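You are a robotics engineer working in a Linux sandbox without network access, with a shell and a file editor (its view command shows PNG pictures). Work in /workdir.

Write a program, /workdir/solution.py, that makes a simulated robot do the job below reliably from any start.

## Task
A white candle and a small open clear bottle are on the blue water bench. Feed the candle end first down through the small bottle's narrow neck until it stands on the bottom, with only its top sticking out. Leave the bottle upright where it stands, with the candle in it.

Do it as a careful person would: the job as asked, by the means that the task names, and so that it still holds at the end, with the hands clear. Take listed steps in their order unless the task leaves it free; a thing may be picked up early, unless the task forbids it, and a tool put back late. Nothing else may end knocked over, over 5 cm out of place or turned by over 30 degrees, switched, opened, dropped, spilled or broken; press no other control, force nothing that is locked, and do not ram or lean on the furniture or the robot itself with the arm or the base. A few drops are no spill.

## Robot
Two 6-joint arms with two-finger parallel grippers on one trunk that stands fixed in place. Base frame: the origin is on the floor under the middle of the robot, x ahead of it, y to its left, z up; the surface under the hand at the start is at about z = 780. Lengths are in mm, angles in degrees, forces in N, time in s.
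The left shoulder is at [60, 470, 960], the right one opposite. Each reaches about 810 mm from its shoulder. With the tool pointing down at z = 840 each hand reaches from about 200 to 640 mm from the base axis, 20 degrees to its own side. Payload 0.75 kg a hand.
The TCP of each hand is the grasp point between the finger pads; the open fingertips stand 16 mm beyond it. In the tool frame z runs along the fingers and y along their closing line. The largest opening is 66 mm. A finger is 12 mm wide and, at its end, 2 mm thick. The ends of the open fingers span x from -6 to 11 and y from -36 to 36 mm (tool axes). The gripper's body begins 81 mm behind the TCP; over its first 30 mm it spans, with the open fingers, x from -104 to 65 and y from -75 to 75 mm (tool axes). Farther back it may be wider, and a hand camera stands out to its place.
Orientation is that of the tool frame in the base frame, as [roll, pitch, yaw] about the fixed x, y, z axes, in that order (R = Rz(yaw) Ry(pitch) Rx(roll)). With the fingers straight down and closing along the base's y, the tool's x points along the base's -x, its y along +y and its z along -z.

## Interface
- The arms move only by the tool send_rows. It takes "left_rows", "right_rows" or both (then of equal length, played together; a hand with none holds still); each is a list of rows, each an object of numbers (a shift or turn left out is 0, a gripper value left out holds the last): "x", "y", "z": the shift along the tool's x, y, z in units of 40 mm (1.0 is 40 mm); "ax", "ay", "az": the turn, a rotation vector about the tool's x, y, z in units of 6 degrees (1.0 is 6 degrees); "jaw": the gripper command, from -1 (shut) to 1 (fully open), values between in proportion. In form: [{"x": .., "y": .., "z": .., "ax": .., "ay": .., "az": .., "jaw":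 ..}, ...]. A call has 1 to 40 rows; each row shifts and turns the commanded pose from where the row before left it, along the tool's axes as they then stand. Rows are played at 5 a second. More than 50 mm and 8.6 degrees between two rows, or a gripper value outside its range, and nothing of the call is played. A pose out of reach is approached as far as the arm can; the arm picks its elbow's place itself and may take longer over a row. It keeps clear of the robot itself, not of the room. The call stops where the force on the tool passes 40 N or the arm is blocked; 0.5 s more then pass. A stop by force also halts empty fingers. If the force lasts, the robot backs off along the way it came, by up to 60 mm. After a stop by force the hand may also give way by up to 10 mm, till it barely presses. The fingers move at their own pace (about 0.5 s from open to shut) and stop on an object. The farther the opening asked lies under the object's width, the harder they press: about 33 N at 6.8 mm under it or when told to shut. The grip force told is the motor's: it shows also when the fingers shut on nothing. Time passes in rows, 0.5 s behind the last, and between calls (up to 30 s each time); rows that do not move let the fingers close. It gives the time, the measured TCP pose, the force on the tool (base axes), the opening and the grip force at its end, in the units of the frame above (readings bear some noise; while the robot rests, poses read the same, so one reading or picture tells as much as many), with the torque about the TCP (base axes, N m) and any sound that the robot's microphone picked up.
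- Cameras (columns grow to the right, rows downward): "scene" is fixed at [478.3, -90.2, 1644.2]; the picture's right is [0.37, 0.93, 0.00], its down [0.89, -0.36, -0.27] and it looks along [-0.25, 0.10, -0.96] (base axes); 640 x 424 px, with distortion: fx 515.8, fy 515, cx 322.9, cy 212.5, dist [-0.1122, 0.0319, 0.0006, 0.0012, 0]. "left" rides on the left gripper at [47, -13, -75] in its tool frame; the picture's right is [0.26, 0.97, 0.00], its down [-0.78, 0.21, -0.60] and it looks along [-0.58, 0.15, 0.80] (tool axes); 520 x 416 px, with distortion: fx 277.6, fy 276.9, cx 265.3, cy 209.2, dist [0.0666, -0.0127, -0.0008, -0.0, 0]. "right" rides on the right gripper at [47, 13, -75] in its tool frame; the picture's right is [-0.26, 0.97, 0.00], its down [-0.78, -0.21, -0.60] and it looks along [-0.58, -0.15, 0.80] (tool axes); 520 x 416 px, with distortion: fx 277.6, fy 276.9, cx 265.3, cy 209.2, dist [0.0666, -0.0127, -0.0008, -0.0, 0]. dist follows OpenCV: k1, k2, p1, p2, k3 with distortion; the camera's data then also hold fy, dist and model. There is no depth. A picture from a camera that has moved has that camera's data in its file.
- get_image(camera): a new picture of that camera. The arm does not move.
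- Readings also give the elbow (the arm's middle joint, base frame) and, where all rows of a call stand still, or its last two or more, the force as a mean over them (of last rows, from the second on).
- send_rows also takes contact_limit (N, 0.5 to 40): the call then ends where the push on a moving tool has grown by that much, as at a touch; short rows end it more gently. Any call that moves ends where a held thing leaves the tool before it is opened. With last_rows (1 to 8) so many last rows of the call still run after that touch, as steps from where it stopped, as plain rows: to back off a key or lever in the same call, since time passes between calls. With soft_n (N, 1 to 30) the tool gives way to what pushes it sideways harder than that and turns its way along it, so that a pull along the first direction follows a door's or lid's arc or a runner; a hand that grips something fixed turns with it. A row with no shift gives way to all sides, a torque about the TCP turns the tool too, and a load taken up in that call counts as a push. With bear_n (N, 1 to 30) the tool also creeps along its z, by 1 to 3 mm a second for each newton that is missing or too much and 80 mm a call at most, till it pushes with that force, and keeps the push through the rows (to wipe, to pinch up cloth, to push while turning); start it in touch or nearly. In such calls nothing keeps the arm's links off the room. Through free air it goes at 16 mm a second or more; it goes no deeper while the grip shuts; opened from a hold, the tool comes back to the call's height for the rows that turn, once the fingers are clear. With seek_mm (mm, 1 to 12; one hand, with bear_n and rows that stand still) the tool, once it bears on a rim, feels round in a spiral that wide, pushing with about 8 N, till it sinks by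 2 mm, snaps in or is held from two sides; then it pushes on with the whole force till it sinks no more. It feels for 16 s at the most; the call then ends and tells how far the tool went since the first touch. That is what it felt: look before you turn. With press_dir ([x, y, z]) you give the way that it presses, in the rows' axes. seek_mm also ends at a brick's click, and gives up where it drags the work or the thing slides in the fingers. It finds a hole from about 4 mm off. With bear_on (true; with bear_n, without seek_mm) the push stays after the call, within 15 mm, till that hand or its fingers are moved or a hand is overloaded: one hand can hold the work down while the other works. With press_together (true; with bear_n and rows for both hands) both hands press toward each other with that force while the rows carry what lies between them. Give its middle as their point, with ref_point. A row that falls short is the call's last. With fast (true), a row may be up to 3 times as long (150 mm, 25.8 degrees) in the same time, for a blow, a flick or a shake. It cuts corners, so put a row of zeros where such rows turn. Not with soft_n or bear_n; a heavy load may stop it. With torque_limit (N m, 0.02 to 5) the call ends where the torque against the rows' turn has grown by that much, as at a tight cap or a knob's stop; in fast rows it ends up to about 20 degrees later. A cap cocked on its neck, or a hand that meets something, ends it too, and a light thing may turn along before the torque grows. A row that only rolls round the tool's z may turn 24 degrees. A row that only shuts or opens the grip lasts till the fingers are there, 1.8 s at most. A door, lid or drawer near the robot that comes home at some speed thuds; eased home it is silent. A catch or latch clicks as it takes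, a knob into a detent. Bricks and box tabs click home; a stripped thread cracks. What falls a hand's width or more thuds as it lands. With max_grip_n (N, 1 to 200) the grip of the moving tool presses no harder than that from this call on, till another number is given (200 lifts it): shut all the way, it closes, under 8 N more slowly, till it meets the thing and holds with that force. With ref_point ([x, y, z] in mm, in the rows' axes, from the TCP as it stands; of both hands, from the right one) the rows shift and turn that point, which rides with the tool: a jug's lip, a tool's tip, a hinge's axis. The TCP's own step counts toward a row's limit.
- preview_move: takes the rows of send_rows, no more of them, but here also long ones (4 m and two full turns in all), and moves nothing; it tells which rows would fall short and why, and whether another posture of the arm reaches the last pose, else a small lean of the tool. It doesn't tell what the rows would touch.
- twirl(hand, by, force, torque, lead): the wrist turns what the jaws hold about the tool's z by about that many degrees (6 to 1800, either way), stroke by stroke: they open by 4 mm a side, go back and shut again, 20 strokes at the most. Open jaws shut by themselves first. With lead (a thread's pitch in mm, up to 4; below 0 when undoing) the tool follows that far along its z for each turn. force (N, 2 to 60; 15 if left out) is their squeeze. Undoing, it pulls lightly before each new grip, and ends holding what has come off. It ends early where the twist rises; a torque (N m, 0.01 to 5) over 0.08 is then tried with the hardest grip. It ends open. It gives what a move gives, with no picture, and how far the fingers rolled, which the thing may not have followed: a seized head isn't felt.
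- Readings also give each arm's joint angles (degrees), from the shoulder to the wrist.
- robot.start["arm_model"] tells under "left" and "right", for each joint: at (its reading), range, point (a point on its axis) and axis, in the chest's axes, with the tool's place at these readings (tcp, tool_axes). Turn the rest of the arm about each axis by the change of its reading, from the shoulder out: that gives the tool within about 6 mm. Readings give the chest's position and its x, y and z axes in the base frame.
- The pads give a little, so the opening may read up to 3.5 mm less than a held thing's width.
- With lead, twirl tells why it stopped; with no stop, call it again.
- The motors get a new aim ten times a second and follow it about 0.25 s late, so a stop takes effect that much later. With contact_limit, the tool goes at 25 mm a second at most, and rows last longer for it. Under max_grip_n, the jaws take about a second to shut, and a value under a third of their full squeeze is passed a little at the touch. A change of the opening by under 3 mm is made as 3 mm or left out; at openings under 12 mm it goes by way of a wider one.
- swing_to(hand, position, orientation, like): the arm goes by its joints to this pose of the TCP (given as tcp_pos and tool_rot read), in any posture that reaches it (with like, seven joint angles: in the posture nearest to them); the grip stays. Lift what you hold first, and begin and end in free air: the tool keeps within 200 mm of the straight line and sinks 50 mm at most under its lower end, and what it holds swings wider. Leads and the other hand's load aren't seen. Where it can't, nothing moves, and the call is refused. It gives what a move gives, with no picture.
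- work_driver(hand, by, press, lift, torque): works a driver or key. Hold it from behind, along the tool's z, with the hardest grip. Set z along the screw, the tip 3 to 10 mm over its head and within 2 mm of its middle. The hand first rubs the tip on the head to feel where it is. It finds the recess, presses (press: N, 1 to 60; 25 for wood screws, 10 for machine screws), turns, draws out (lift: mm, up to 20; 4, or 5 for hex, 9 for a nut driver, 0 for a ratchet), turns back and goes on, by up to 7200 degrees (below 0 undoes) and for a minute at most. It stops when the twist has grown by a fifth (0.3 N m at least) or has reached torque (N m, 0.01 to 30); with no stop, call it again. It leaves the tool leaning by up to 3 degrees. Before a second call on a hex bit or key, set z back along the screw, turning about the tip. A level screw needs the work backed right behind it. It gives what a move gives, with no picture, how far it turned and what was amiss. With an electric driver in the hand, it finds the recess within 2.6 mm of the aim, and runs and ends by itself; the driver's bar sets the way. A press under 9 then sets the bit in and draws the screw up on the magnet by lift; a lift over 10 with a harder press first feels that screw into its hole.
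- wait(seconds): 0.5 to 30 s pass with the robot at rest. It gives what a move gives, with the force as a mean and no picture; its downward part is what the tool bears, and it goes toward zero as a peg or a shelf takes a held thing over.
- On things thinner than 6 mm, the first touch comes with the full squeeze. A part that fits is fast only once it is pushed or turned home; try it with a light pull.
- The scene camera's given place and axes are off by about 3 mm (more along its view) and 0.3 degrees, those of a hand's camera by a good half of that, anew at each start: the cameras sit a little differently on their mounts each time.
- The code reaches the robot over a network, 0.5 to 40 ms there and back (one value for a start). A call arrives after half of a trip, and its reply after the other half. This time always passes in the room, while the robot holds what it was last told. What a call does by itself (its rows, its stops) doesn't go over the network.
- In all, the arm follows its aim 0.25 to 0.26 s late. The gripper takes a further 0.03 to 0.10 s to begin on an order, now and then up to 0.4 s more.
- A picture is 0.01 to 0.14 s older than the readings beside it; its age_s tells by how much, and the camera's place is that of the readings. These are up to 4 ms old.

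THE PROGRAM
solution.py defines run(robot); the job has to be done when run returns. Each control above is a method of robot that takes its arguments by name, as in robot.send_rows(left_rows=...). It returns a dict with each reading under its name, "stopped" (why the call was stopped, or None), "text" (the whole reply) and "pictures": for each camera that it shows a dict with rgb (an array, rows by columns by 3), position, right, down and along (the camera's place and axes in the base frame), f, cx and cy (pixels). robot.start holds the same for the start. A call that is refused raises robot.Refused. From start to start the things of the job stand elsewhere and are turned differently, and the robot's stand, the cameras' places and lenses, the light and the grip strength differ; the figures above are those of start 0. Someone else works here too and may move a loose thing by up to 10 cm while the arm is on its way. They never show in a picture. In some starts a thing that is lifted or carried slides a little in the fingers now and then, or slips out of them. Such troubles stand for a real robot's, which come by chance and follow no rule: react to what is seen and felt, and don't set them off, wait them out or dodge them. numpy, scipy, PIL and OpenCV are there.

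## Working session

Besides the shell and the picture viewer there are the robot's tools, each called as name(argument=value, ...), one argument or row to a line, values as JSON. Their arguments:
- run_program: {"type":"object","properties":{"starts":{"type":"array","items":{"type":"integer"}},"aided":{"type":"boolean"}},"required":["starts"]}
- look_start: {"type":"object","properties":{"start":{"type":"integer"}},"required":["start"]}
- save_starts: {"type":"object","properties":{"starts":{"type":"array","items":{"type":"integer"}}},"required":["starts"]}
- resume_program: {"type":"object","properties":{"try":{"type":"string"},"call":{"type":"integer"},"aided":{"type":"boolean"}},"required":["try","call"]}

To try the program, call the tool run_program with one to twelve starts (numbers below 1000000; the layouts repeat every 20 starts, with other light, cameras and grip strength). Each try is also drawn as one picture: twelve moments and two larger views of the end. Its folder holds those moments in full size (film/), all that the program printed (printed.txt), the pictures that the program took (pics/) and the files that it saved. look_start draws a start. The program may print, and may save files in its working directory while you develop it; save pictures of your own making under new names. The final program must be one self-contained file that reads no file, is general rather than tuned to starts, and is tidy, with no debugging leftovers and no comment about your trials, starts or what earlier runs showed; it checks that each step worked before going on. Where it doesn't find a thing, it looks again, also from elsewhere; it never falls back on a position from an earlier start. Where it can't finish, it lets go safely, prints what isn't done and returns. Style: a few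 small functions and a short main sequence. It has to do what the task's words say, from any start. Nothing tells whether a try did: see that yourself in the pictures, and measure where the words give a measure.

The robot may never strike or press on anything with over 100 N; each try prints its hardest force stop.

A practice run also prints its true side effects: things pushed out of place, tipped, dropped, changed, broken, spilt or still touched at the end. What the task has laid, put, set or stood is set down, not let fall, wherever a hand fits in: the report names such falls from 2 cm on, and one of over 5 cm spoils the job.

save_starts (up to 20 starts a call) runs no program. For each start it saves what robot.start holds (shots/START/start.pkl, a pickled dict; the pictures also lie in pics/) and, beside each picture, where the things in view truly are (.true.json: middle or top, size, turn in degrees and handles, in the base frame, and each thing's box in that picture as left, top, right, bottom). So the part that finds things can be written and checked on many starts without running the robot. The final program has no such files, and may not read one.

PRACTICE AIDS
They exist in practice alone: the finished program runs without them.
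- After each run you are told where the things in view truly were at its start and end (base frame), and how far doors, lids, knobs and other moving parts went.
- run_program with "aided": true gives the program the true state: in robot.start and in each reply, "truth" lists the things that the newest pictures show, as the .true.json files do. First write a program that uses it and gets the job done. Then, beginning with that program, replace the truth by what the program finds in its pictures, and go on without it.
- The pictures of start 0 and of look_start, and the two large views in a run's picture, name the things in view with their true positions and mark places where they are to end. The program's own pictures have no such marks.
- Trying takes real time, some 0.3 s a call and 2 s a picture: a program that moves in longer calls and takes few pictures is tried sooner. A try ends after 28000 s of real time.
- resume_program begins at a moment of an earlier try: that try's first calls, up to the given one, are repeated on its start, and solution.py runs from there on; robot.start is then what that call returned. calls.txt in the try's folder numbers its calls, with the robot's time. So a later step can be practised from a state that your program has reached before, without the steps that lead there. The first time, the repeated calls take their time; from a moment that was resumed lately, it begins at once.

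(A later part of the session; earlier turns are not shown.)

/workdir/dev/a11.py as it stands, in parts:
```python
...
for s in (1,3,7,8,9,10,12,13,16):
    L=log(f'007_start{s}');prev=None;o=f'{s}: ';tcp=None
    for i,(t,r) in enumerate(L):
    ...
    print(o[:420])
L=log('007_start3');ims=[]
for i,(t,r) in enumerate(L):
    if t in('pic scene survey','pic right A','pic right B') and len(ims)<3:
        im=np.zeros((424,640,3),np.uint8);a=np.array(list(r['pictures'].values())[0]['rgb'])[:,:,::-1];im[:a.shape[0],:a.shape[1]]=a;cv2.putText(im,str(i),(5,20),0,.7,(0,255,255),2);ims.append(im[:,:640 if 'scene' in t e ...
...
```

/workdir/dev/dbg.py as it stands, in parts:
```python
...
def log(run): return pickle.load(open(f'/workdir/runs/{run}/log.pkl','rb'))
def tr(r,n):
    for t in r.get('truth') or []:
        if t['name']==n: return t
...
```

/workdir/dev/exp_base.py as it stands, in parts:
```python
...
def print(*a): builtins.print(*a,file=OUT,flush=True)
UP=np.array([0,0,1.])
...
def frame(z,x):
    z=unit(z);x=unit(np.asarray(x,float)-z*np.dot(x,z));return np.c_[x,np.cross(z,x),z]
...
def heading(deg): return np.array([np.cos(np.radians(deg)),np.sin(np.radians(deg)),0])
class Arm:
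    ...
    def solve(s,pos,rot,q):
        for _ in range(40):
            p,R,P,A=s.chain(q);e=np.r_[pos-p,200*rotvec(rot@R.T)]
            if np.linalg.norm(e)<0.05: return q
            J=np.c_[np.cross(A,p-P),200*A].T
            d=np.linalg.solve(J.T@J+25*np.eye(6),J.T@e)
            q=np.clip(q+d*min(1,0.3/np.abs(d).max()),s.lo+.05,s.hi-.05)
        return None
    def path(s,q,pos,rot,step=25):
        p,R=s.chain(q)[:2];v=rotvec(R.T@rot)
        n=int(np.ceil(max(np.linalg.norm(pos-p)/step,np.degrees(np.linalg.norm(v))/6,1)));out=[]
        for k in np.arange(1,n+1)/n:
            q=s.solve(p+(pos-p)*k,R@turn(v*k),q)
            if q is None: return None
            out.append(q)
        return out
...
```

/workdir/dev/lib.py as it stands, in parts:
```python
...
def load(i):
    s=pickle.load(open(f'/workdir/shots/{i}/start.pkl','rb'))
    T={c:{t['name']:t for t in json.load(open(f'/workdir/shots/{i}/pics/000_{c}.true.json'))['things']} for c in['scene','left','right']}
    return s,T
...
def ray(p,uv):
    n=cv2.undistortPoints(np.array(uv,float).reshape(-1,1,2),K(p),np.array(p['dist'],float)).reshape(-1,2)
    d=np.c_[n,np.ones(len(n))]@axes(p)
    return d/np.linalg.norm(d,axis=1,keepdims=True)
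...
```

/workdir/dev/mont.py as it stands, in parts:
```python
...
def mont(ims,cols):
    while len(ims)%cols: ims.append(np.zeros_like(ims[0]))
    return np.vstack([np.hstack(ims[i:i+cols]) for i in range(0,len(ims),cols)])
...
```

```bash
cd /workdir; cat dev/see.py; cat dev/dbg.py; cat dev/lib.py; cat dev/show.py; cat dev/mont.py
```

```text
import cv2
import numpy as np
from scipy.ndimage import map_coordinates
from scipy.spatial.transform import Rotation
UP = np.array([0.0, 0.0, 1.0])
BENCH = 780.0
CANDLE = np.array([[0, 0], [0, 10.0], [178, 10.0], [192, 2.0], [192, 0]])
BOTTLE = np.array([[0, 0], [0, 32.6], [110, 32.6], [138, 20], [160, 20], [160, 0]])

def unit(v):
    return np.asarray(v, float) / np.linalg.norm(v, axis=-1, keepdims=True)

def turn(vector):
    return Rotation.from_rotvec(vector).as_matrix()

class View:
    def __init__(self, picture):
        self.eye = np.array(picture["position"], float)
        self.axes = np.array([picture[k] for k in ("right", "down", "along")], float)
        self.focal = np.array([picture["f"], picture.get("fy", picture["f"])])
        self.centre = np.array([picture["cx"], picture["cy"]])
        self.dist = np.array(picture.get("dist", np.zeros(5)), float)
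        self.rgb = np.asarray(picture["rgb"])
        r, g, b = np.log(cv2.GaussianBlur(np.float32(picture["rgb"]), (0, 0), 0.8) + 4).transpose(2, 0, 1)
        red, yellow = r - g, g - b
        blue = (red < -0.12) & (red > -0.4) & (np.abs(yellow) < 0.12) & (g > 4.5)
        cast = np.median([red[blue], yellow[blue]], axis=1) if blue.mean() > 0.03 else (-0.21, 0.01)
        red, yellow, lit = red - cast[0], yellow - cast[1], np.clip((g - 4.1) / 0.4, 0, 1)
        self.wax = lit * np.exp(-((red - 0.21) / 0.13) ** 2 - ((yellow - 0.07) / 0.18) ** 2)
        self.glass = lit * np.exp(-((red - 0.055) / 0.11) ** 2 - ((yellow - 0.085) / 0.06) ** 2)

    def project(self, points):
        c = (points - self.eye) @ self.axes.T
        xy = c[..., :2] / np.maximum(c[..., 2:], 1)
        r2 = np.minimum((xy ** 2).sum(-1, keepdims=True), 2)
        k1, k2, p1, p2, k3 = self.dist
        p = np.array([p2, p1])
        xy = xy * (1 + r2 * (k1 + r2 * (k2 + r2 * k3)) + 2 * (xy @ p)[..., None]) + r2 * p
        return xy * self.focal + self.centre

    def sample(self, layer, points):
        uv = self.project(points)
        return map_coordinates(getattr(self, layer), [uv[..., 1], uv[..., 0]], order=1, cval=np.nan)

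    def on_level(self, pixels, height):
        flat = cv2.undistortPoints(((np.reshape(pixels, (-1, 1, 2)) - self.centre) / self.focal), np.eye(3), self.dist)
        rays = np.c_[flat[:, 0], np.ones(len(flat))] @ self.axes
        return self.eye + rays * (height - self.eye[2]) / np.minimum(rays[:, 2:], -0.05)


def outline(profile, base, axis, eye):
    """Points and outward normals on the silhouette of a round thing, as seen from the eye."""
    along = (eye - base) @ axis
    across = eye - base - along * axis
    off, u = np.linalg.norm(across), unit(across)
    v = np.cross(axis, u)
    steps = np.diff(profile, axis=0)
    faces = unit(np.c_[-steps[:, 1], steps[:, 0]])
    points, tangents = [], []
    for (s, r), step, (ns, nr) in zip(profile, steps, faces):
        cos = (r * nr - (along - s) * ns) / (off * nr) if nr else 2
        for side in (-1, 1) if abs(cos) < 1 else ():
            ray = cos * u + side * np.sqrt(1 - cos ** 2) * v
            k = np.arange(2, step[0], 4)[:, None] / step[0]
            points.append(base + (s + k * step[0]) * axis + (r + k * step[1]) * ray)
            tangents.append(side * (0 * k + step[0] * axis + step[1] * ray))
    for (s, r), before, after in zip(profile[1:], faces, faces[1:]):
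        angle = np.linspace(0, 2 * np.pi, int(20 * r ** 0.4), endpoint=False)[:, None]
        ray = np.cos(angle) * u + np.sin(angle) * v
        facing = [(along - s) * ns + (off * np.cos(angle[:, 0]) - r) * nr > 0 for ns, nr in (before, after)]
        edge = (facing[0] != facing[1]) & (before[0] < after[0])
        points.append((base + s * axis + r * ray)[edge])
        tangents.append((np.cross(axis, ray) * np.where(facing[0], -1, 1)[:, None])[edge])
    points, tangents = np.vstack(points), np.vstack(tangents)
    return points, unit(np.cross(points - eye, tangents))


def edges(view, layer, points, normals, reach):
    """How far (pixels) outside each outline point the layer falls most steeply, and by how much."""
    pixel = np.linalg.norm(points - view.eye, axis=1) / view.focal[0]
    t = np.arange(-reach - 2.5, reach + 2.6, 0.5)
    line = view.sample(layer, points[:, None] + (normals * pixel[:, None])[:, None] * t[:, None])
    fall = np.nan_to_num(line[:, :-10] - line[:, 10:]) + np.nan_to_num(line[:, 3:-7] - line[:, 7:-3])
    peak = fall.max(1, keepdims=True)
    near = np.abs(np.arange(fall.shape[1]) - fall.argmax(1)[:, None]) < 5
    weight = np.maximum(fall - 0.7 * peak, 0) * near + 1e-9
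    return weight @ t[5:-5] / weight.sum(1), np.where(np.isnan(line[:, len(t) // 2]), np.nan, peak[:, 0] / 2), pixel


def fit(views, layer, profile, base, axis, pivot, spread):
    """Shifts and turns a round thing about the pivot until its outline lies on the edges in the views."""
    sigma = np.r_[np.broadcast_to(spread[0], 3), np.radians(np.broadcast_to(spread[1], 3))]
    random, mean, width = np.random.default_rng(0), np.zeros(6), sigma
    shapes = [[a[::2] for a in outline(profile, base, axis, view.eye)] for view in views]
    for gap in (6, 5, 4, 3):
        tries = mean + random.normal(size=(700, 6)) * width
        rots, score = turn(tries[:, 3:]).transpose(0, 2, 1), -0.008 * ((tries / sigma) ** 2).sum(1)
        for view, (points, normals) in zip(views, shapes):
            step = np.minimum(gap * np.linalg.norm(points - view.eye, axis=1) / view.focal[0], profile[1, 1])[:, None] * normals
            inner, outer = (view.sample(layer, (points + k * step - pivot) @ rots + pivot + tries[:, None, :3]) for k in (-1, 1))
            score += np.nan_to_num(inner - outer).mean(1)
        best = tries[np.argsort(-score)[:25]]
        mean, width = best[0], 0.7 * best.std(0) + 0.03 * sigma
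    x = mean
    for reach in (8, 6, 4, 3, 3):
        rot, centre = turn(x[3:]), pivot + x[:3]
        rows, gaps, shares = [], [], []
        for view in views:
            points, normals = outline(profile, rot @ (base - pivot) + centre, rot @ axis, view.eye)
            gap, strength, pixel = edges(view, layer, points, normals, reach)
            found = strength > 0.2
            rows.append((np.c_[normals, np.cross(points - centre, normals)] / pixel[:, None])[found])
            gaps.append(gap[found])
            shares.append((found & (np.abs(gap) < 1.5)).sum() / max(np.isfinite(strength).sum(), len(gap) / 2))
        rows, gaps, change = np.vstack(rows), np.concatenate(gaps), np.zeros(6)
        for _ in range(4):
            weighted = rows.T / (1 + ((gaps - rows @ change) / (reach / 3)) ** 2)
            change = np.linalg.solve(weighted @ rows + np.diag(sigma ** -2), weighted @ gaps - x / sigma ** 2)
        x = x + change
    rot = turn(x[3:])
    return rot @ (base - pivot) + pivot + x[:3], rot @ axis, rot, min(shares)
from lib import *
from see import *
np.set_printoptions(precision=1,suppress=True,linewidth=170)
def log(run): return pickle.load(open(f'/workdir/runs/{run}/log.pkl','rb'))
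def tr(r,n):
    for t in r.get('truth') or []:
        if t['name']==n: return t
def draw(view,items,size=300,text='',layer=None):
    P=[outline(pr,b,a,view.eye) for pr,b,a in items];uv=np.vstack([view.project(p) for p,n in P])
    uv=np.clip(uv,0,view.rgb.shape[1::-1]);c=(uv.min(0)+uv.max(0))/2;k=size/((uv.max(0)-uv.min(0)).max()+30)
    M=np.array([[k,0,size/2-k*c[0]],[0,k,size/2-k*c[1]]])
    src=view.rgb[:,:,::-1] if layer is None else cv2.cvtColor(np.uint8(255*getattr(view,layer)),cv2.COLOR_GRAY2BGR)
    im=cv2.warpAffine(np.ascontiguousarray(src),M,(size,size),flags=cv2.INTER_CUBIC)
    for p,n in P:
        for q in view.project(p)*k+M[:,2]: cv2.circle(im,tuple(np.int32(np.clip(q,-999,999)*16)),12,(0,0,255),-1,cv2.LINE_AA,4)
    cv2.putText(im,text,(3,14),0,.5,(0,255,255),1);return im
import pickle,numpy as np,cv2,json
from scipy.spatial.transform import Rotation as Rot
from mont import mont
def load(i):
    s=pickle.load(open(f'/workdir/shots/{i}/start.pkl','rb'))
    T={c:{t['name']:t for t in json.load(open(f'/workdir/shots/{i}/pics/000_{c}.true.json'))['things']} for c in['scene','left','right']}
    return s,T
def axes(p): return np.array([p['right'],p['down'],p['along']],float)
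def K(p): return np.array([[p['f'],0,p['cx']],[0,p.get('fy',p['f']),p['cy']],[0,0,1.]])
def proj(p,X):
    X=np.atleast_2d(np.array(X,float))
    c=(X-np.array(p['position']))@axes(p).T
    return cv2.projectPoints(c,np.zeros(3),np.zeros(3),K(p),np.array(p['dist'],float))[0].reshape(-1,2)
def ray(p,uv):
    n=cv2.undistortPoints(np.array(uv,float).reshape(-1,1,2),K(p),np.array(p['dist'],float)).reshape(-1,2)
    d=np.c_[n,np.ones(len(n))]@axes(p)
    return d/np.linalg.norm(d,axis=1,keepdims=True)
def onz(p,uv,z):
    d=ray(p,uv);o=np.array(p['position'])
    return o+d*((z-o[2])/d[:,2:3])
import sys
from lib import *
def pics(run,sel,cols=3,out='dev/v.png',scale=1):
    L=pickle.load(open(f'/workdir/runs/{run}/log.pkl','rb'));ims=[]
    for i,(t,r) in enumerate(L):
        for c,p in (r.get('pictures') or {}).items():
            if sel(i,t,c):
                im=np.zeros((424,640 if c=='scene' else 520,3),np.uint8);a=np.array(p['rgb'])[:,:,::-1];im[:a.shape[0],:a.shape[1]]=a
                im=cv2.resize(im,(520,424)) if c=='scene' else im
                cv2.putText(im,f'{i} {t}',(5,20),0,.6,(0,255,255),2);ims.append(cv2.resize(im,None,fx=scale,fy=scale,interpolation=cv2.INTER_AREA))
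    cv2.imwrite(out,mont(ims,cols))
if __name__=='__main__':
    pics(sys.argv[1],eval('lambda i,t,c:'+sys.argv[2]),int(sys.argv[3]) if len(sys.argv)>3 else 3,sys.argv[4] if len(sys.argv)>4 else 'dev/v.png',float(sys.argv[5]) if len(sys.argv)>5 else 1)
import pickle,numpy as np,cv2,sys
def mont(ims,cols):
    while len(ims)%cols: ims.append(np.zeros_like(ims[0]))
    return np.vstack([np.hstack(ims[i:i+cols]) for i in range(0,len(ims),cols)])
if __name__=='__main__':
  for part in range(4):
    ims=[]
    for i in range(part*6,min(20,part*6+6)):
        s=pickle.load(open(f'shots/{i}/start.pkl','rb'))
        im=np.array(s['pictures']['scene']['rgb'])[:,:,::-1].copy()
        cv2.putText(im,str(i),(10,30),0,1,(0,255,255),2)
        ims.append(im)
    cv2.imwrite(f'dev/m{part}.png',mont(ims,2))
```

```bash
cd /workdir; cat > dev/a12.py <<'E'
from dbg import *
ims=[]
for s in (1,3,5,7,8,9,12,13,16):
    L=log(f'007_start{s}')
    for t,r in L:
        if t=='pic scene survey':
            im=np.array(r['pictures']['scene']['rgb'])[:,:,::-1].copy();cv2.putText(im,str(s),(10,30),0,1,(0,255,255),2);ims.append(im)
cv2.imwrite('/workdir/dev/v.png',mont(ims,3))
L=log('007_start3')
for i,(t,r) in enumerate(L): print(i,t,end=' | ')
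print(L[0][1].keys())
print(L[0][1]['truth'])
E
cd dev; python3 a12.py
```

```text
0 start | 1 park | 2 park | 3 pic scene survey | 4 pic left survey | 5 pic right survey | 6 960 | 7 pic left hover | 8 880 | 9 pic left hover | 10 jaw | 11 830 | 12 pic left hover | 13 815 | 14 815 | 15 touch | 16 pic left down | 17 jaw | 18 pic left shut | 19 lift | 20 pic left held | 21 turn | 22 pic left held | 23 up | 24 pic scene up | 25 obs | 26 above | 27 pic left held | 28 pic right A | 29 obs | 30 pic right B | 31 above | 32 above | 33 pic right B | 34 obs | 35 pic right A | 36 in | 37 pic right A | 38 pic left in | 39 in | 40 pic right A | 41 pic left in | 42 in | 43 pic right A | 44 pic left in | 45 obs | 46 pic right B | 47 seat | 48 jaw | 49 out | 50 out | 51 pic right end | 52 pic scene end | dict_keys(['stopped', 'text', 't', 'left_tcp_pos', 'left_tool_rot', 'left_wrist_force', 'left_wrist_torque', 'left_gripper_width', 'left_grasp_force', 'left_joint angles', 'left_elbow', 'right_tcp_pos', 'right_tool_rot', 'right_wrist_force', 'right_wrist_torque', 'right_gripper_width', 'right_grasp_force', 'right_joint angles', 'right_elbow', 'chest position', 'chest axes', 'truth', 'pictures', 'arm_model'])
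[{'name': 'candle', 'centre': [420.0, 120.0, 789.0], 'size': [21.0, 18.0, 200.0], 'yaw': 0.0, 'tilt': 90, 'foot_top_z': [780.0, 798.0], 'handles': [[420.0, 120.0, 789.0]]}, {'name': 'school bottle', 'top': [402.0, -97.0, 784.0], 'size': [45.0, 45.0], 'yaw': -100.0}, {'name': 'school water bottle', 'centre': [402.0, -97.0, 860.0], 'size': [66.0, 66.0, 160.0], 'yaw': -100.0, 'tilt': 0, 'foot_top_z': [780.0, 940.0]}, {'name': 'urn tap lever', 'centre': [535.0, -290.0, 953.0], 'handles': [[535.0, -290.0, 966.0]], 'moves': 'turns', 'axis': [0.0, -1.0, 0.0], 'pivot': [535.0, -290.0, 928.0], 'now': 0.0, 'shut_open': [0.0, 60.0]}, {'name': 'hand-wash bucket tap', 'centre': [595.0, 370.0, 1009.0], 'handles': [[585.0, 370.0, 1010.0]], 'moves': 'turns', 'axis': [0.0, 0.0, 1.0], 'pivot': [610.0, 370.0, 990.0], 'now': 0.0, 'shut_open': [0.0, 90.0]}, {'name': 'bottle cap', 'centre': [400.0, -220.0, 788.0], 'size': [46.0, 46.0, 16.0], 'yaw': -90.0, 'tilt': 0, 'foot_top_z': [780.0, 796.0]}, {'name': 'catch basin', 'centre': [520.0, 370.0, 815.0], 'size': [230.0, 224.0, 71.0], 'yaw': 134.0, 'tilt': 0, 'foot_top_z': [780.0, 851.0]}, {'name': 'urn heat dial', 'centre': [582.0, -230.0, 831.0], 'handles': [[583.0, -231.0, 831.0]], 'moves': 'turns', 'axis': [-0.88, 0.48, 0.0], 'pivot': [591.0, -235.0, 831.0], 'now': 180.0, 'shut_open': [180.0, 0.0]}, {'name': 'bottled water with its pump', 'centre': [707.0, 40.0, 960.0], 'size': [220.0, 286.0, 360.0], 'yaw': -90.0, 'tilt': 0, 'foot_top_z': [780.0, 1140.0]}, {'name': 'hand-wash bucket', 'centre': [727.0, 370.0, 1080.0], 'size': [236.0, 282.0, 241.0], 'yaw': -90.0, 'tilt': 0, 'foot_top_z': [959.0, 1200.0]}, {'name': 'blue drinking cup', 'centre': [421.0, 570.0, 833.0], 'size': [74.0, 75.0, 105.0], 'yaw': -12.0, 'tilt': 0, 'foot_top_z': [780.0,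 885.0]}, {'name': 'bucket riser', 'centre': [750.0, 370.0, 870.0], 'size': [260.0, 240.0, 180.0], 'yaw': -90.0, 'tilt': 0, 'foot_top_z': [780.0, 960.0]}, {'name': 'urn', 'centre': [665.0, -290.0, 975.0], 'size': [311.0, 279.0, 391.0], 'yaw': -90.0, 'tilt': 0, 'foot_top_z': [780.0, 1171.0], 'handles': [[691.0, -434.0, 1116.0], [691.0, -146.0, 1116.0]]}]
```

View /workdir/dev/v.png

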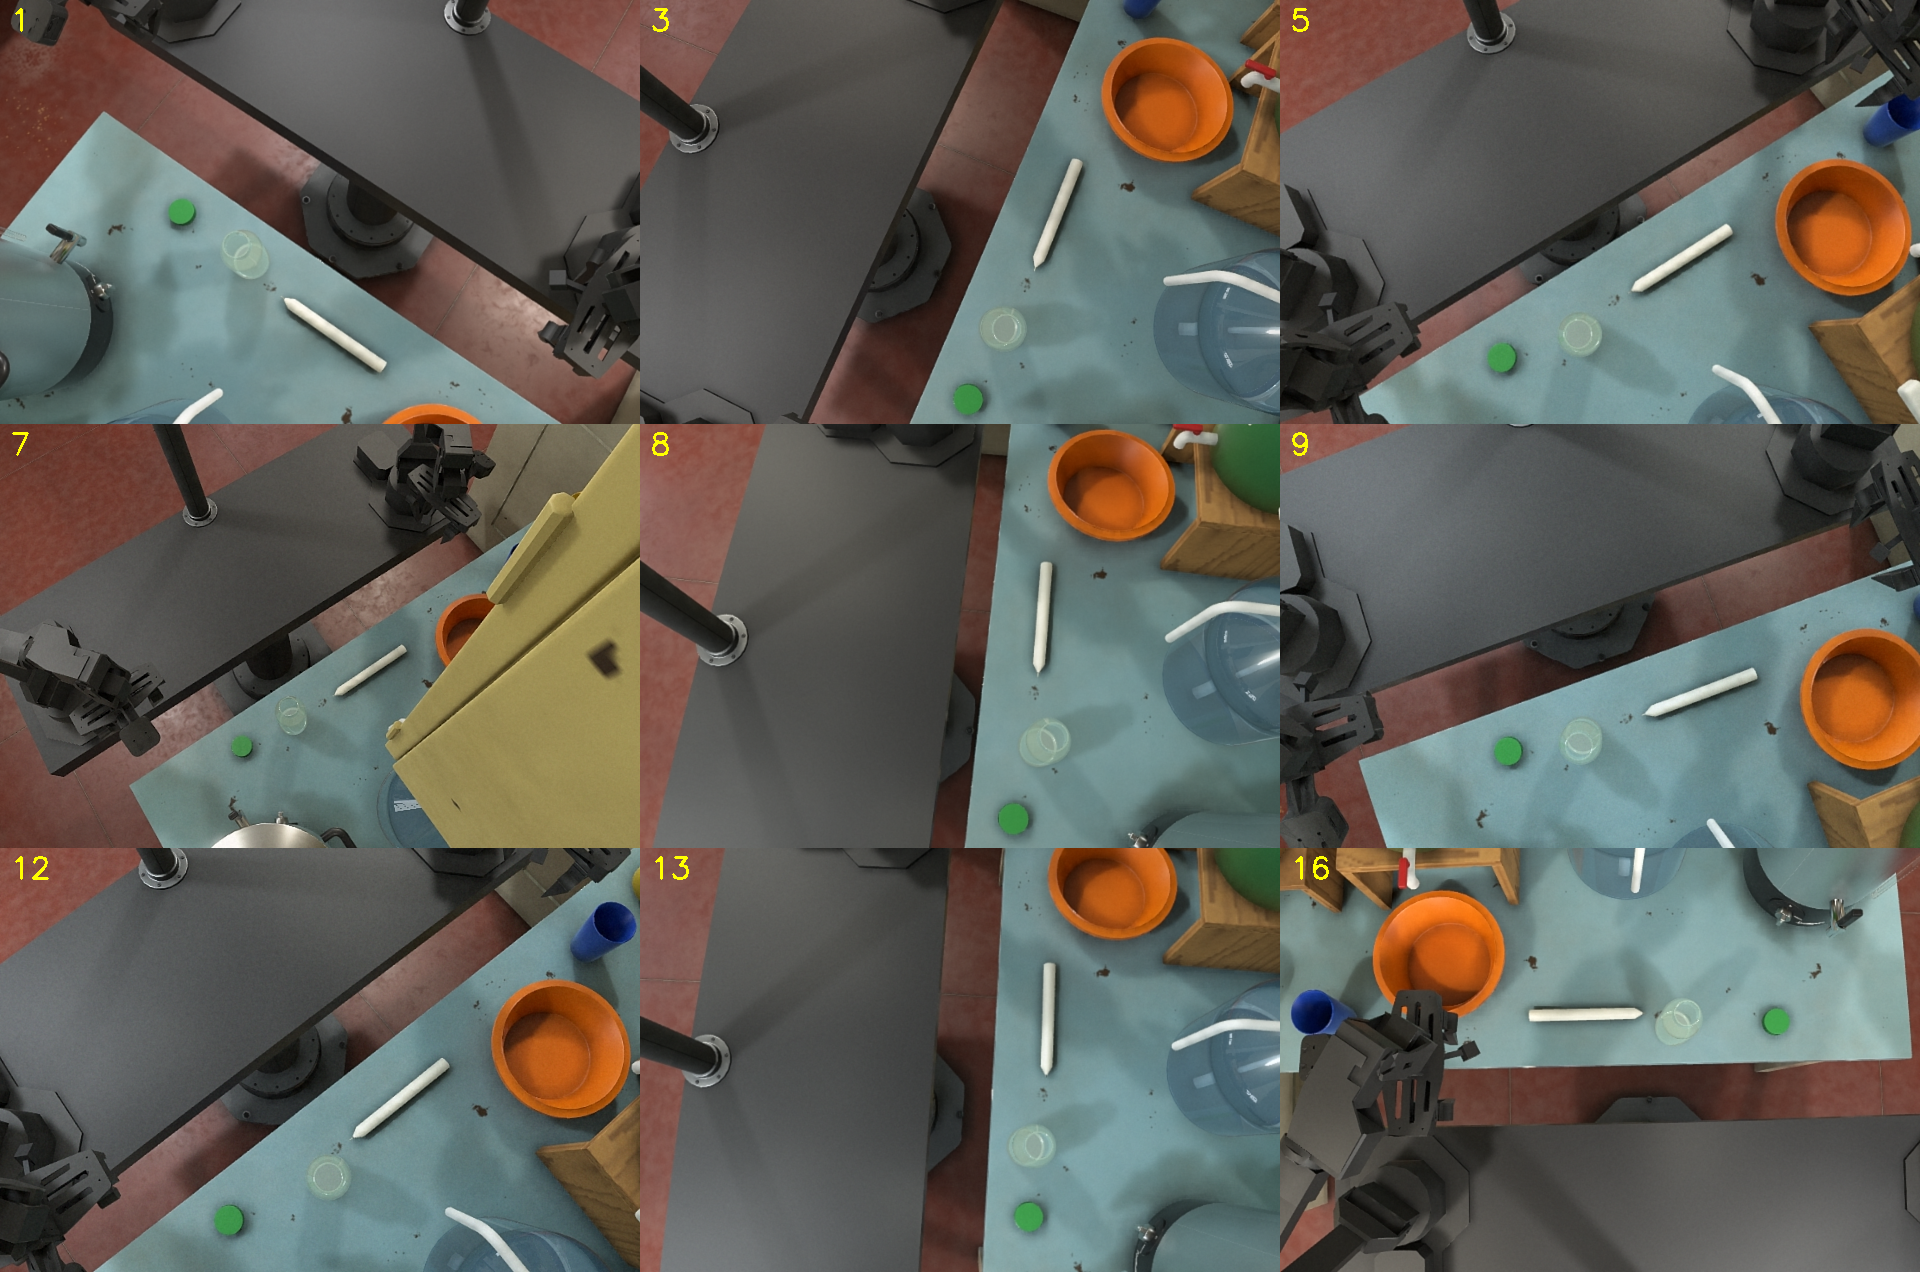

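```bash
cd /workdir/dev; cat > a12.py <<'E'
from dbg import *
px={3:(526,281),5:(436,369),8:(529,215),13:(536,198),1:(220,393),12:(450,364),16:(355,42),9:(431,399)}
A=np.zeros((3,3));b=np.zeros(3)
for s,uv in px.items():
    L=log(f'007_start{s}');r=[r for t,r in L if t=='pic scene survey'][0];p=r['pictures']['scene'];c=np.array(tr(r,'candle')['centre'])*[1,1,0]
    d=ray(p,uv)[0];o=np.array(p['position'])-c;M=np.eye(3)-np.outer(d,d);A+=M;b+=M@o
print('spout tip rel',np.linalg.solve(A,b))
L=log('007_start16');print(L[0][1]['arm_model']['left']['range'])
for s in (16,12,1):
  L=log(f'007_start{s}')
  for i,(t,r) in enumerate(L[:42]):
    if t.startswith('pic'): print(i,t,[(x['name'][:6],x['centre'],x['yaw']) for x in r['truth'] if x['name'] in('candle','school water bottle')])
    elif 'left_tcp_pos' in r: print(i,t,r['left_tcp_pos'],r['left_tool_rot'])
  if s==16: print()
  break
E
python3 a12.py; cd ..; python3 dev/show.py 007_start16 "c=='left' and 18<i<40" 4 dev/v.png 0.8; ls runs/007_start16 runs/007_start16/film
```

```text
spout tip rel [152.1 -79.5 973.1]
[[-175.0, 175.0], [-104.0, 70.0], [0.0, 0.0], [2.0, 178.0], [-175.0, 175.0], [-105.0, 126.0], [-175.0, 175.0]]
0 start [432.6, 393.3, 1028.6] [-180.0, -0.6, 180.0]
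1 park [258.7, 329.6, 1081.5] [-179.2, 0.1, -90.0]
2 park [258.3, 329.7, 1081.1] [-179.3, 0.1, -90.0]
3 pic scene survey [('candle', [370.0, 170.0, 789.0], 0.0), ('school', [343.0, 15.0, 860.0], 20.0)]
4 pic left survey [('candle', [370.0, 170.0, 789.0], 0.0), ('school', [343.0, 15.0, 860.0], 20.0)]
5 pic right survey [('candle', [370.0, 170.0, 789.0], 0.0), ('school', [343.0, 15.0, 860.0], 20.0)]
6 960 [370.1, 201.1, 952.7] [179.2, 1.0, -90.2]
7 pic left hover [('candle', [370.0, 170.0, 789.0], 0.0), ('school', [343.0, 15.0, 860.0], 20.0)]
8 880 [369.3, 168.9, 880.9] [179.9, -0.1, -90.1]
9 pic left hover [('candle', [370.0, 170.0, 789.0], 0.0), ('school', [343.0, 15.0, 860.0], 20.0)]
10 jaw [368.7, 168.6, 879.6] [180.0, -0.2, -90.0]
11 830 [370.8, 170.0, 832.7] [-179.9, 0.0, -90.1]
12 pic left hover [('candle', [370.0, 170.0, 789.0], 0.0), ('school', [343.0, 15.0, 860.0], 20.0)]
13 815 [370.9, 170.4, 814.7] [-179.8, -0.1, -90.0]
14 touch [371.2, 170.8, 795.2] [-180.0, 0.0, -89.9]
15 pic left down [('candle', [370.0, 170.0, 789.0], 0.0), ('school', [343.0, 15.0, 860.0], 20.0)]
16 jaw [378.1, 170.4, 794.7] [-178.9, -0.5, -89.7]
17 pic left shut [('candle', [378.0, 170.0, 789.0], 0.0), ('school', [343.0, 15.0, 860.0], 20.0)]
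18 lift [373.5, 169.6, 810.3] [178.8, 0.7, -90.1]
19 shift [374.6, 168.4, 814.2] [179.1, 0.3, -90.1]
20 lay [377.1, 169.6, 794.2] [179.5, 0.5, -89.8]
21 jaw [374.5, 168.8, 795.9] [179.3, 0.5, -89.7]
22 up [371.8, 170.4, 879.9] [179.6, 0.5, -90.2]
23 960 [332.7, 130.2, 959.2] [-179.9, 0.1, -90.0]
24 pic left hover [('candle', [332.0, 169.0, 789.0], -2.0), ('school', [343.0, 15.0, 860.0], 20.0)]
25 880 [332.8, 98.2, 881.1] [-179.9, 0.1, -89.8]
26 pic left hover [('candle', [332.0, 169.0, 789.0], -2.0), ('school', [343.0, 15.0, 860.0], 20.0)]
27 jaw [332.9, 98.0, 881.1] [-179.9, 0.0, -89.8]
28 830 [330.8, 99.0, 830.5] [180.0, -0.1, -90.2]
29 pic left hover [('candle', [332.0, 169.0, 789.0], -2.0), ('school', [343.0, 15.0, 860.0], 20.0)]
30 815 [332.4, 98.1, 814.7] [-179.8, 0.1, -90.2]
31 touch [332.8, 97.6, 794.7] [-179.8, 0.2, -89.0]
32 pic left down [('candle', [332.0, 169.0, 789.0], -2.0), ('school', [343.0, 7.0, 860.0], 19.0)]
33 jaw [339.9, 97.5, 794.1] [-179.0, -0.6, -89.4]
34 pic left shut [('candle', [338.0, 169.0, 789.0], 1.0), ('school', [343.0, 7.0, 860.0], 19.0)]
35 lift [316.2, 117.0, 890.6] [179.1, 0.7, -90.5]
36 pic left held [('candle', [316.0, 189.0, 887.0], 1.0), ('school', [343.0, 7.0, 860.0], 19.0)]
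37 turn [321.4, 129.1, 1041.2] [119.1, -89.8, -19.9]
38 pic left held [('candle', [336.0, 126.0, 984.0], -47.0), ('school', [343.0, 7.0, 860.0], 19.0)]
39 up [332.0, 103.9, 1146.8] [2.3, -89.8, 97.6]
40 pic scene up [('candle', [343.0, 101.0, 1090.0], -47.0), ('school', [343.0, 7.0, 860.0], 19.0)]
41 obs [332.3, 103.7, 1148.9] [-30.7, -89.6, 130.6]

runs/007_start16:
calls.txt
film
film.png
log.pkl
out.txt
pics
printed.txt
solution.py

runs/007_start16/film:
00_0s.png
01_7s.png
02_13s.png
03_19s.png
04_30s.png
05_36s.png
06_45s.png
07_50s.png
08_61s.png
09_66s.png
10_75s.png
11_75s.png
```

View /workdir/dev/v.png

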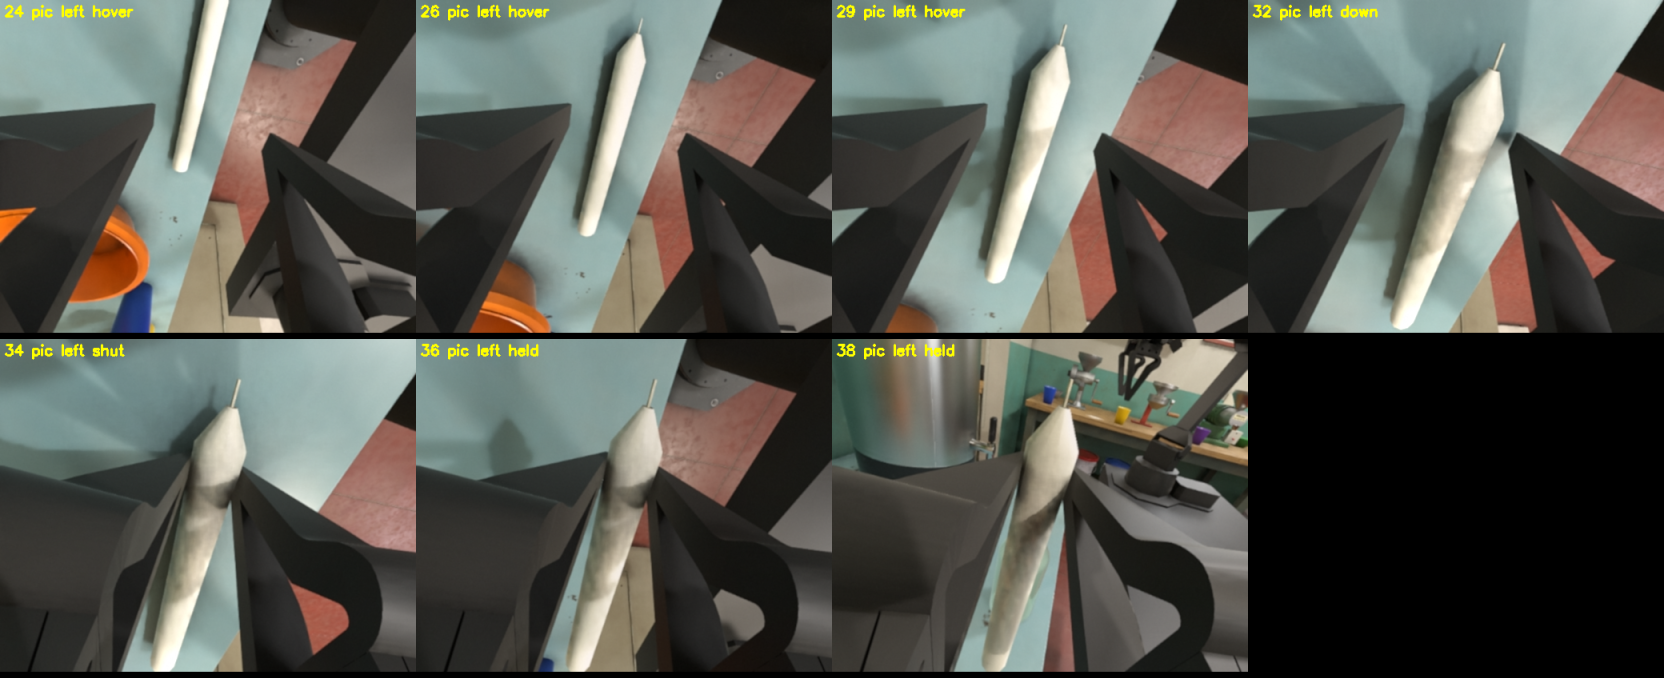

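```bash
cd /workdir; cut -c1-260 runs/007_start16/out.txt | sed -n 12,32p; cd dev; python3 - <<'E'
from dbg import *
L=log('007_start16')
for i in range(16,24): print(i,L[i][0],L[i][1]['stopped'],L[i][1].get('t'),L[i][1].get('left_gripper_width'),[(x['centre'],x['yaw']) for x in L[i][1].get('truth') or [] if x['name']=='candle'])
for s in (5,6,19):
    L=log(f'007_start{s}')
    for i,(t,r) in enumerate(L):
        if t in('jaw','lift') or 'lost' in t or 'shut' in t: print(s,i,t,r['stopped'],r.get('t'),r.get('left_tcp_pos'),r.get('left_gripper_width'),r.get('left_grasp_force'),[(x['centre'],x['yaw']) for x in r.get('truth') or [] if x['name']=='candle'])
E
```

```text
12 pic left hover [('candle', [370.0, 170.0, 789.0], 0.0, 90), ('school water bottle', [343.0, 15.0, 860.0], 20.0, 0)]
13 815 left t 15.5 [370. 170. 815.] errs [ 0.9  0.4 -0.3] rot [-0.1 -0.2  0. ] F [3.1, -2.6, 6.3] w 50.0 q [ 44.   27.9  99.6  -0.1  52.2 133.9]
14 touch left t 17.6 [370.9 170.4 786. ] errs [0.3 0.4 9.2] rot [ 0.  -0.   0.1] F [-13.2, 13.1, 22.1] w 49.0 q [ 43.9  30.3  99.9   0.   49.8 133.9]
15 pic left down [('candle', [370.0, 170.0, 789.0], 0.0, 90), ('school water bottle', [343.0, 15.0, 860.0], 20.0, 0)]
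16 jaw 19.2 32.9 [378.1 170.4 794.7] None
17 pic left shut [('candle', [378.0, 170.0, 789.0], 0.0, 90), ('school water bottle', [343.0, 15.0, 860.0], 20.0, 0)]
18 lift left t 19.8 [378.1 170.4 819.7] errs [-4.6 -0.8 -9.4] rot [ 0.7  1.2 -0.1] F [-4.3, 3.9, 1.8] w 11.8 q [ 43.6  29.6  97.7   0.5  54.1 133.2]
STOP stopped in row 1 (left hand): the held thing left the tool; the commanded pose is now the measured one
19 shift left t 20.6 [373.5 219.6 810.3] errs [  1.1 -51.2   3.9] rot [ 0.3  0.9 -0.1] F [4.4, -4.9, 1.3] w 0.0 q [ 43.6  29.1  97.6   0.5  54.1 133.2]
20 lay left t 22.6 [374.6 168.4 790. ] errs [2.5 1.2 4.2] rot [0.5 0.5 0.2] F [2.8, -0.5, 28.3] w 0.0 q [ 43.5  31.5  97.9   0.   51.2 133.6]
21 jaw 50.2 0.0 [374.5 168.8 795.9] None
22 up left t 26.3 [374.5 168.8 895.9] errs [ -2.7   1.6 -16. ] rot [ 0.5  0.4 -0.2] F [-1.8, 0.7, -10.0] w 50.2 q [ 43.9  21.9  95.1   0.   63.5 133.6]
23 960 left t 28.1 [332. 129. 960.] errs [ 0.7  1.2 -0.8] rot [ 0.1 -0.1 -0. ] F [0.1, 0.8, -9.6] w 50.2 q [ 51.3  16.9  86.8  -0.1  76.3 141.3]
24 pic left hover [('candle', [332.0, 169.0, 789.0], -2.0, 90), ('school water bottle', [343.0, 15.0, 860.0], 20.0, 0)]
25 880 left t 29.9 [332.  99. 880.] errs [ 0.8 -0.8  1.1] rot [ 0.1 -0.1  0.2] F [-8.5, 12.4, 1.2] w 50.2 q [ 53.7  26.4  87.5  -0.1  66.1 143.9]
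26 pic left hover [('candle', [332.0, 169.0, 789.0], -2.0, 90), ('school water bottle', [343.0, 15.0, 860.0], 20.0, 0)]
27 jaw 50.2 0.1 [332.9  98.  881.1] None
28 830 left t 32.2 [332.  99. 830.] errs [-1.2  0.   0.5] rot [-0.1  0.  -0.2] F [2.6, -3.4, 5.7] w 50.2 q [ 53.8  30.6  91.2   0.2  58.2 143.5]
29 pic left hover [('candle', [332.0, 169.0, 789.0], -2.0, 90), ('school water bottle', [343.0, 15.0, 860.0], 20.0, 0)]
30 815 left t 33.4 [332.  99. 815.] errs [ 0.4 -0.9 -0.3] rot [ 0.1 -0.2 -0.2] F [2.3, -1.4, 6.5] w 50.2 q [ 53.8  32.5  91.3  -0.2  56.2 143.7]
31 touch left t 35.5 [332.4  98.1 786. ] errs [ 0.4 -0.5  8.7] rot [ 0.2 -0.2  1. ] F [-1.4, 2.4, 22.7] w 49.0 q [ 53.9  34.8  91.5  -0.3  53.7 145. ]
16 jaw None 18.6 19.2 [([378.0, 170.0, 789.0], 0.0)]
17 pic left shut None None None [([378.0, 170.0, 789.0], 0.0)]
18 lift None 19.8 11.8 [([372.0, 170.0, 789.0], -1.0)]
19 shift stopped in row 1 (left hand): the held thing left the tool; the commanded pose is now the measured one 20.6 0.0 [([371.0, 170.0, 789.0], -1.0)]
20 lay None 22.6 0.0 [([361.0, 170.0, 789.0], -1.0)]
21 jaw None 24.6 50.2 [([332.0, 169.0, 789.0], -2.0)]
22 up None 26.3 50.2 [([332.0, 169.0, 789.0], -2.0)]
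23 960 None 28.1 50.2 [([332.0, 169.0, 789.0], -2.0)]
5 10 jaw None 12.9 [323.4, -0.5, 881.1] 50.0 0.0 [([320.0, 70.0, 789.0], 0.0)]
5 16 jaw None 19.1 [319.8, 0.1, 795.8] 19.4 32.6 [([318.0, 70.0, 789.0], -1.0)]
5 17 pic left shut None None None None None [([318.0, 70.0, 789.0], -1.0)]
5 18 lift stopped in row 7 (left hand): the held thing left the tool; the commanded pose is now the measured one 21.5 [309.1, 21.6, 890.4] 0.0 25.5 [([313.0, 74.0, 789.0], -2.0)]
5 20 pic scene lost None None None None None [([313.0, 74.0, 789.0], -2.0)]
6 10 jaw None 12.9 [371.3, 49.4, 881.1] 50.0 0.0 [([370.0, 120.0, 789.0], 0.0)]
6 16 jaw None 19.2 [364.5, 47.6, 796.4] 19.9 19.8 [([366.0, 120.0, 789.0], -2.0)]
6 17 pic left shut None None None None None [([366.0, 120.0, 789.0], -2.0)]
6 18 lift stopped in row 6 (left hand): the held thing left the tool; the commanded pose is now the measured one 21.4 [361.7, 71.4, 883.2] 0.0 15.8 [([365.0, 129.0, 789.0], 0.0)]
6 20 pic scene lost None None None None None [([365.0, 129.0, 789.0], 0.0)]
19 10 jaw None 12.9 [419.8, 49.6, 879.7] 50.2 0.1 [([420.0, 120.0, 789.0], 0.0)]
19 16 jaw None 19.0 [423.2, 49.3, 795.1] 19.5 33.7 [([417.0, 120.0, 789.0], 2.0)]
19 17 pic left shut None None None None None [([417.0, 120.0, 789.0], 2.0)]
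19 18 lift stopped in row 7 (left hand): the held thing left the tool; the commanded pose is now the measured one 21.4 [407.5, 71.2, 890.4] 0.0 25.8 [([394.0, 121.0, 789.0], 1.0)]
19 20 pic scene lost None None None None None [([394.0, 121.0, 789.0], 1.0)]
```

```bash
cd /workdir/dev; cat > a13.py <<'E'
from dbg import *
import exp_base as E
class Rb: pass
for i in range(20):
    s,T=load(i);rb=Rb();rb.start=s;A=E.Arm(rb,'left')
    al={**T['left'],**T['right'],**T['scene']}
    c=np.array(al['candle']['centre']);b=np.array(al['school water bottle']['centre'])
    d=np.hypot(b[0]-60,b[1]-470);az=np.degrees(np.arctan2(b[1]-470,b[0]-60))
    out=[]
    for off in (22,12):
        q=np.radians([az,20,100,-60,30,60]);q=A.path(A.q,np.array([c[0],c[1],1000.]),E.frame(-UP,[0,-1,0]))[-1]
        H=E.frame(E.heading(az-off),UP);q=A.path(q,np.array([c[0],c[1],1160.]),H)[-1]
        r=0
        for r in range(int(d)-50,900,5):
            p=A.path(q,np.r_[np.array([60,470])+r*E.heading(az)[:2],1150],H)
            if p is None: break
            q=p[-1]
        out.append(r)
    print(i,c[:2],b[:2],'rel',(b-c)[:2],'dist %.0f az %.0f'%(d,az),'reach',out, s['chest position'])
print(A.points,A.axes,A.tcp0)
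E
python3 a13.py; rm -f out.txt
```

```text
0 [420.  70.] [ 391. -156.] rel [ -29. -226.] dist 708 az -62 reach [758, 773] [-0.1, 0.1, 959.9]
1 [420. 120.] [399. -67.] rel [ -21. -187.] dist 635 az -58 reach [760, 770] [0.0, -0.0, 959.9]
2 [370. 120.] [ 370. -103.] rel [   0. -223.] dist 651 az -62 reach [756, 771] [-0.0, 0.1, 960.1]
3 [420. 120.] [402. -97.] rel [ -18. -217.] dist 662 az -59 reach [757, 772] [0.2, 0.0, 959.9]
4 [320. 170.] [326.  -7.] rel [   6. -177.] dist 546 az -61 reach [756, 771] [0.0, 0.0, 959.9]
5 [320.  70.] [ 337. -138.] rel [  17. -208.] dist 668 az -66 reach [758, 773] [0.1, 0.0, 960.0]
6 [370. 120.] [383. -97.] rel [  13. -217.] dist 653 az -60 reach [757, 772] [0.2, 0.1, 960.0]
7 [370. 120.] [365. -93.] rel [  -5. -213.] dist 640 az -62 reach [760, 770] [-0.0, 0.1, 959.9]
8 [320. 120.] [ 330. -103.] rel [  10. -223.] dist 633 az -65 reach [758, 773] [0.0, -0.1, 960.0]
9 [370. 120.] [369. -93.] rel [  -1. -213.] dist 642 az -61 reach [757, 772] [0.1, -0.1, 960.0]
10 [420. 120.] [ 407. -142.] rel [ -13. -262.] dist 704 az -60 reach [758, 773] [0.1, -0.3, 960.0]
11 [370. 170.] [379. -47.] rel [   9. -217.] dist 607 az -58 reach [757, 772] [0.1, 0.1, 960.0]
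12 [370.  70.] [ 393. -102.] rel [  23. -172.] dist 662 az -60 reach [756, 771] [-0.1, 0.1, 960.2]
13 [370. 120.] [ 341. -105.] rel [ -29. -225.] dist 640 az -64 reach [759, 774] [-0.0, 0.2, 960.0]
14 [370.  70.] [ 357. -173.] rel [ -13. -243.] dist 708 az -65 reach [758, 773] [-0.0, 0.2, 960.0]
15 [370.  70.] [ 382. -107.] rel [  12. -177.] dist 661 az -61 reach [760, 770] [0.0, 0.0, 960.0]
16 [370. 170.] [343.  15.] rel [ -27. -155.] dist 536 az -58 reach [760, 770] [-0.1, 0.1, 960.1]
17 [420. 120.] [433. -73.] rel [  13. -193.] dist 659 az -56 reach [758, 773] [-0.2, 0.0, 960.1]
18 [320. 170.] [301.  16.] rel [ -19. -154.] dist 514 az -62 reach [759, 774] [-0.1, 0.1, 960.3]
19 [420. 120.] [ 426. -150.] rel [   6. -270.] dist 720 az -59 reach [759, 774] [0.3, -0.1, 960.0]
[[  60.3  469.9  912. ]
 [  60.3  469.9  960. ]
 [ 139.5  371.5 1238.5]
 [ 264.5  216.  1223.6]
 [ 327.   138.3 1216.2]
 [ 326.2  139.2 1111.5]] [[ 0.   0.  -1. ]
 [ 0.8  0.6  0. ]
 [ 0.8  0.6  0. ]
 [-0.6  0.8  0.1]
 [ 0.8  0.6 -0. ]
 [ 0.  -0.   1. ]] [ 325.6  140.  1016.5]
```

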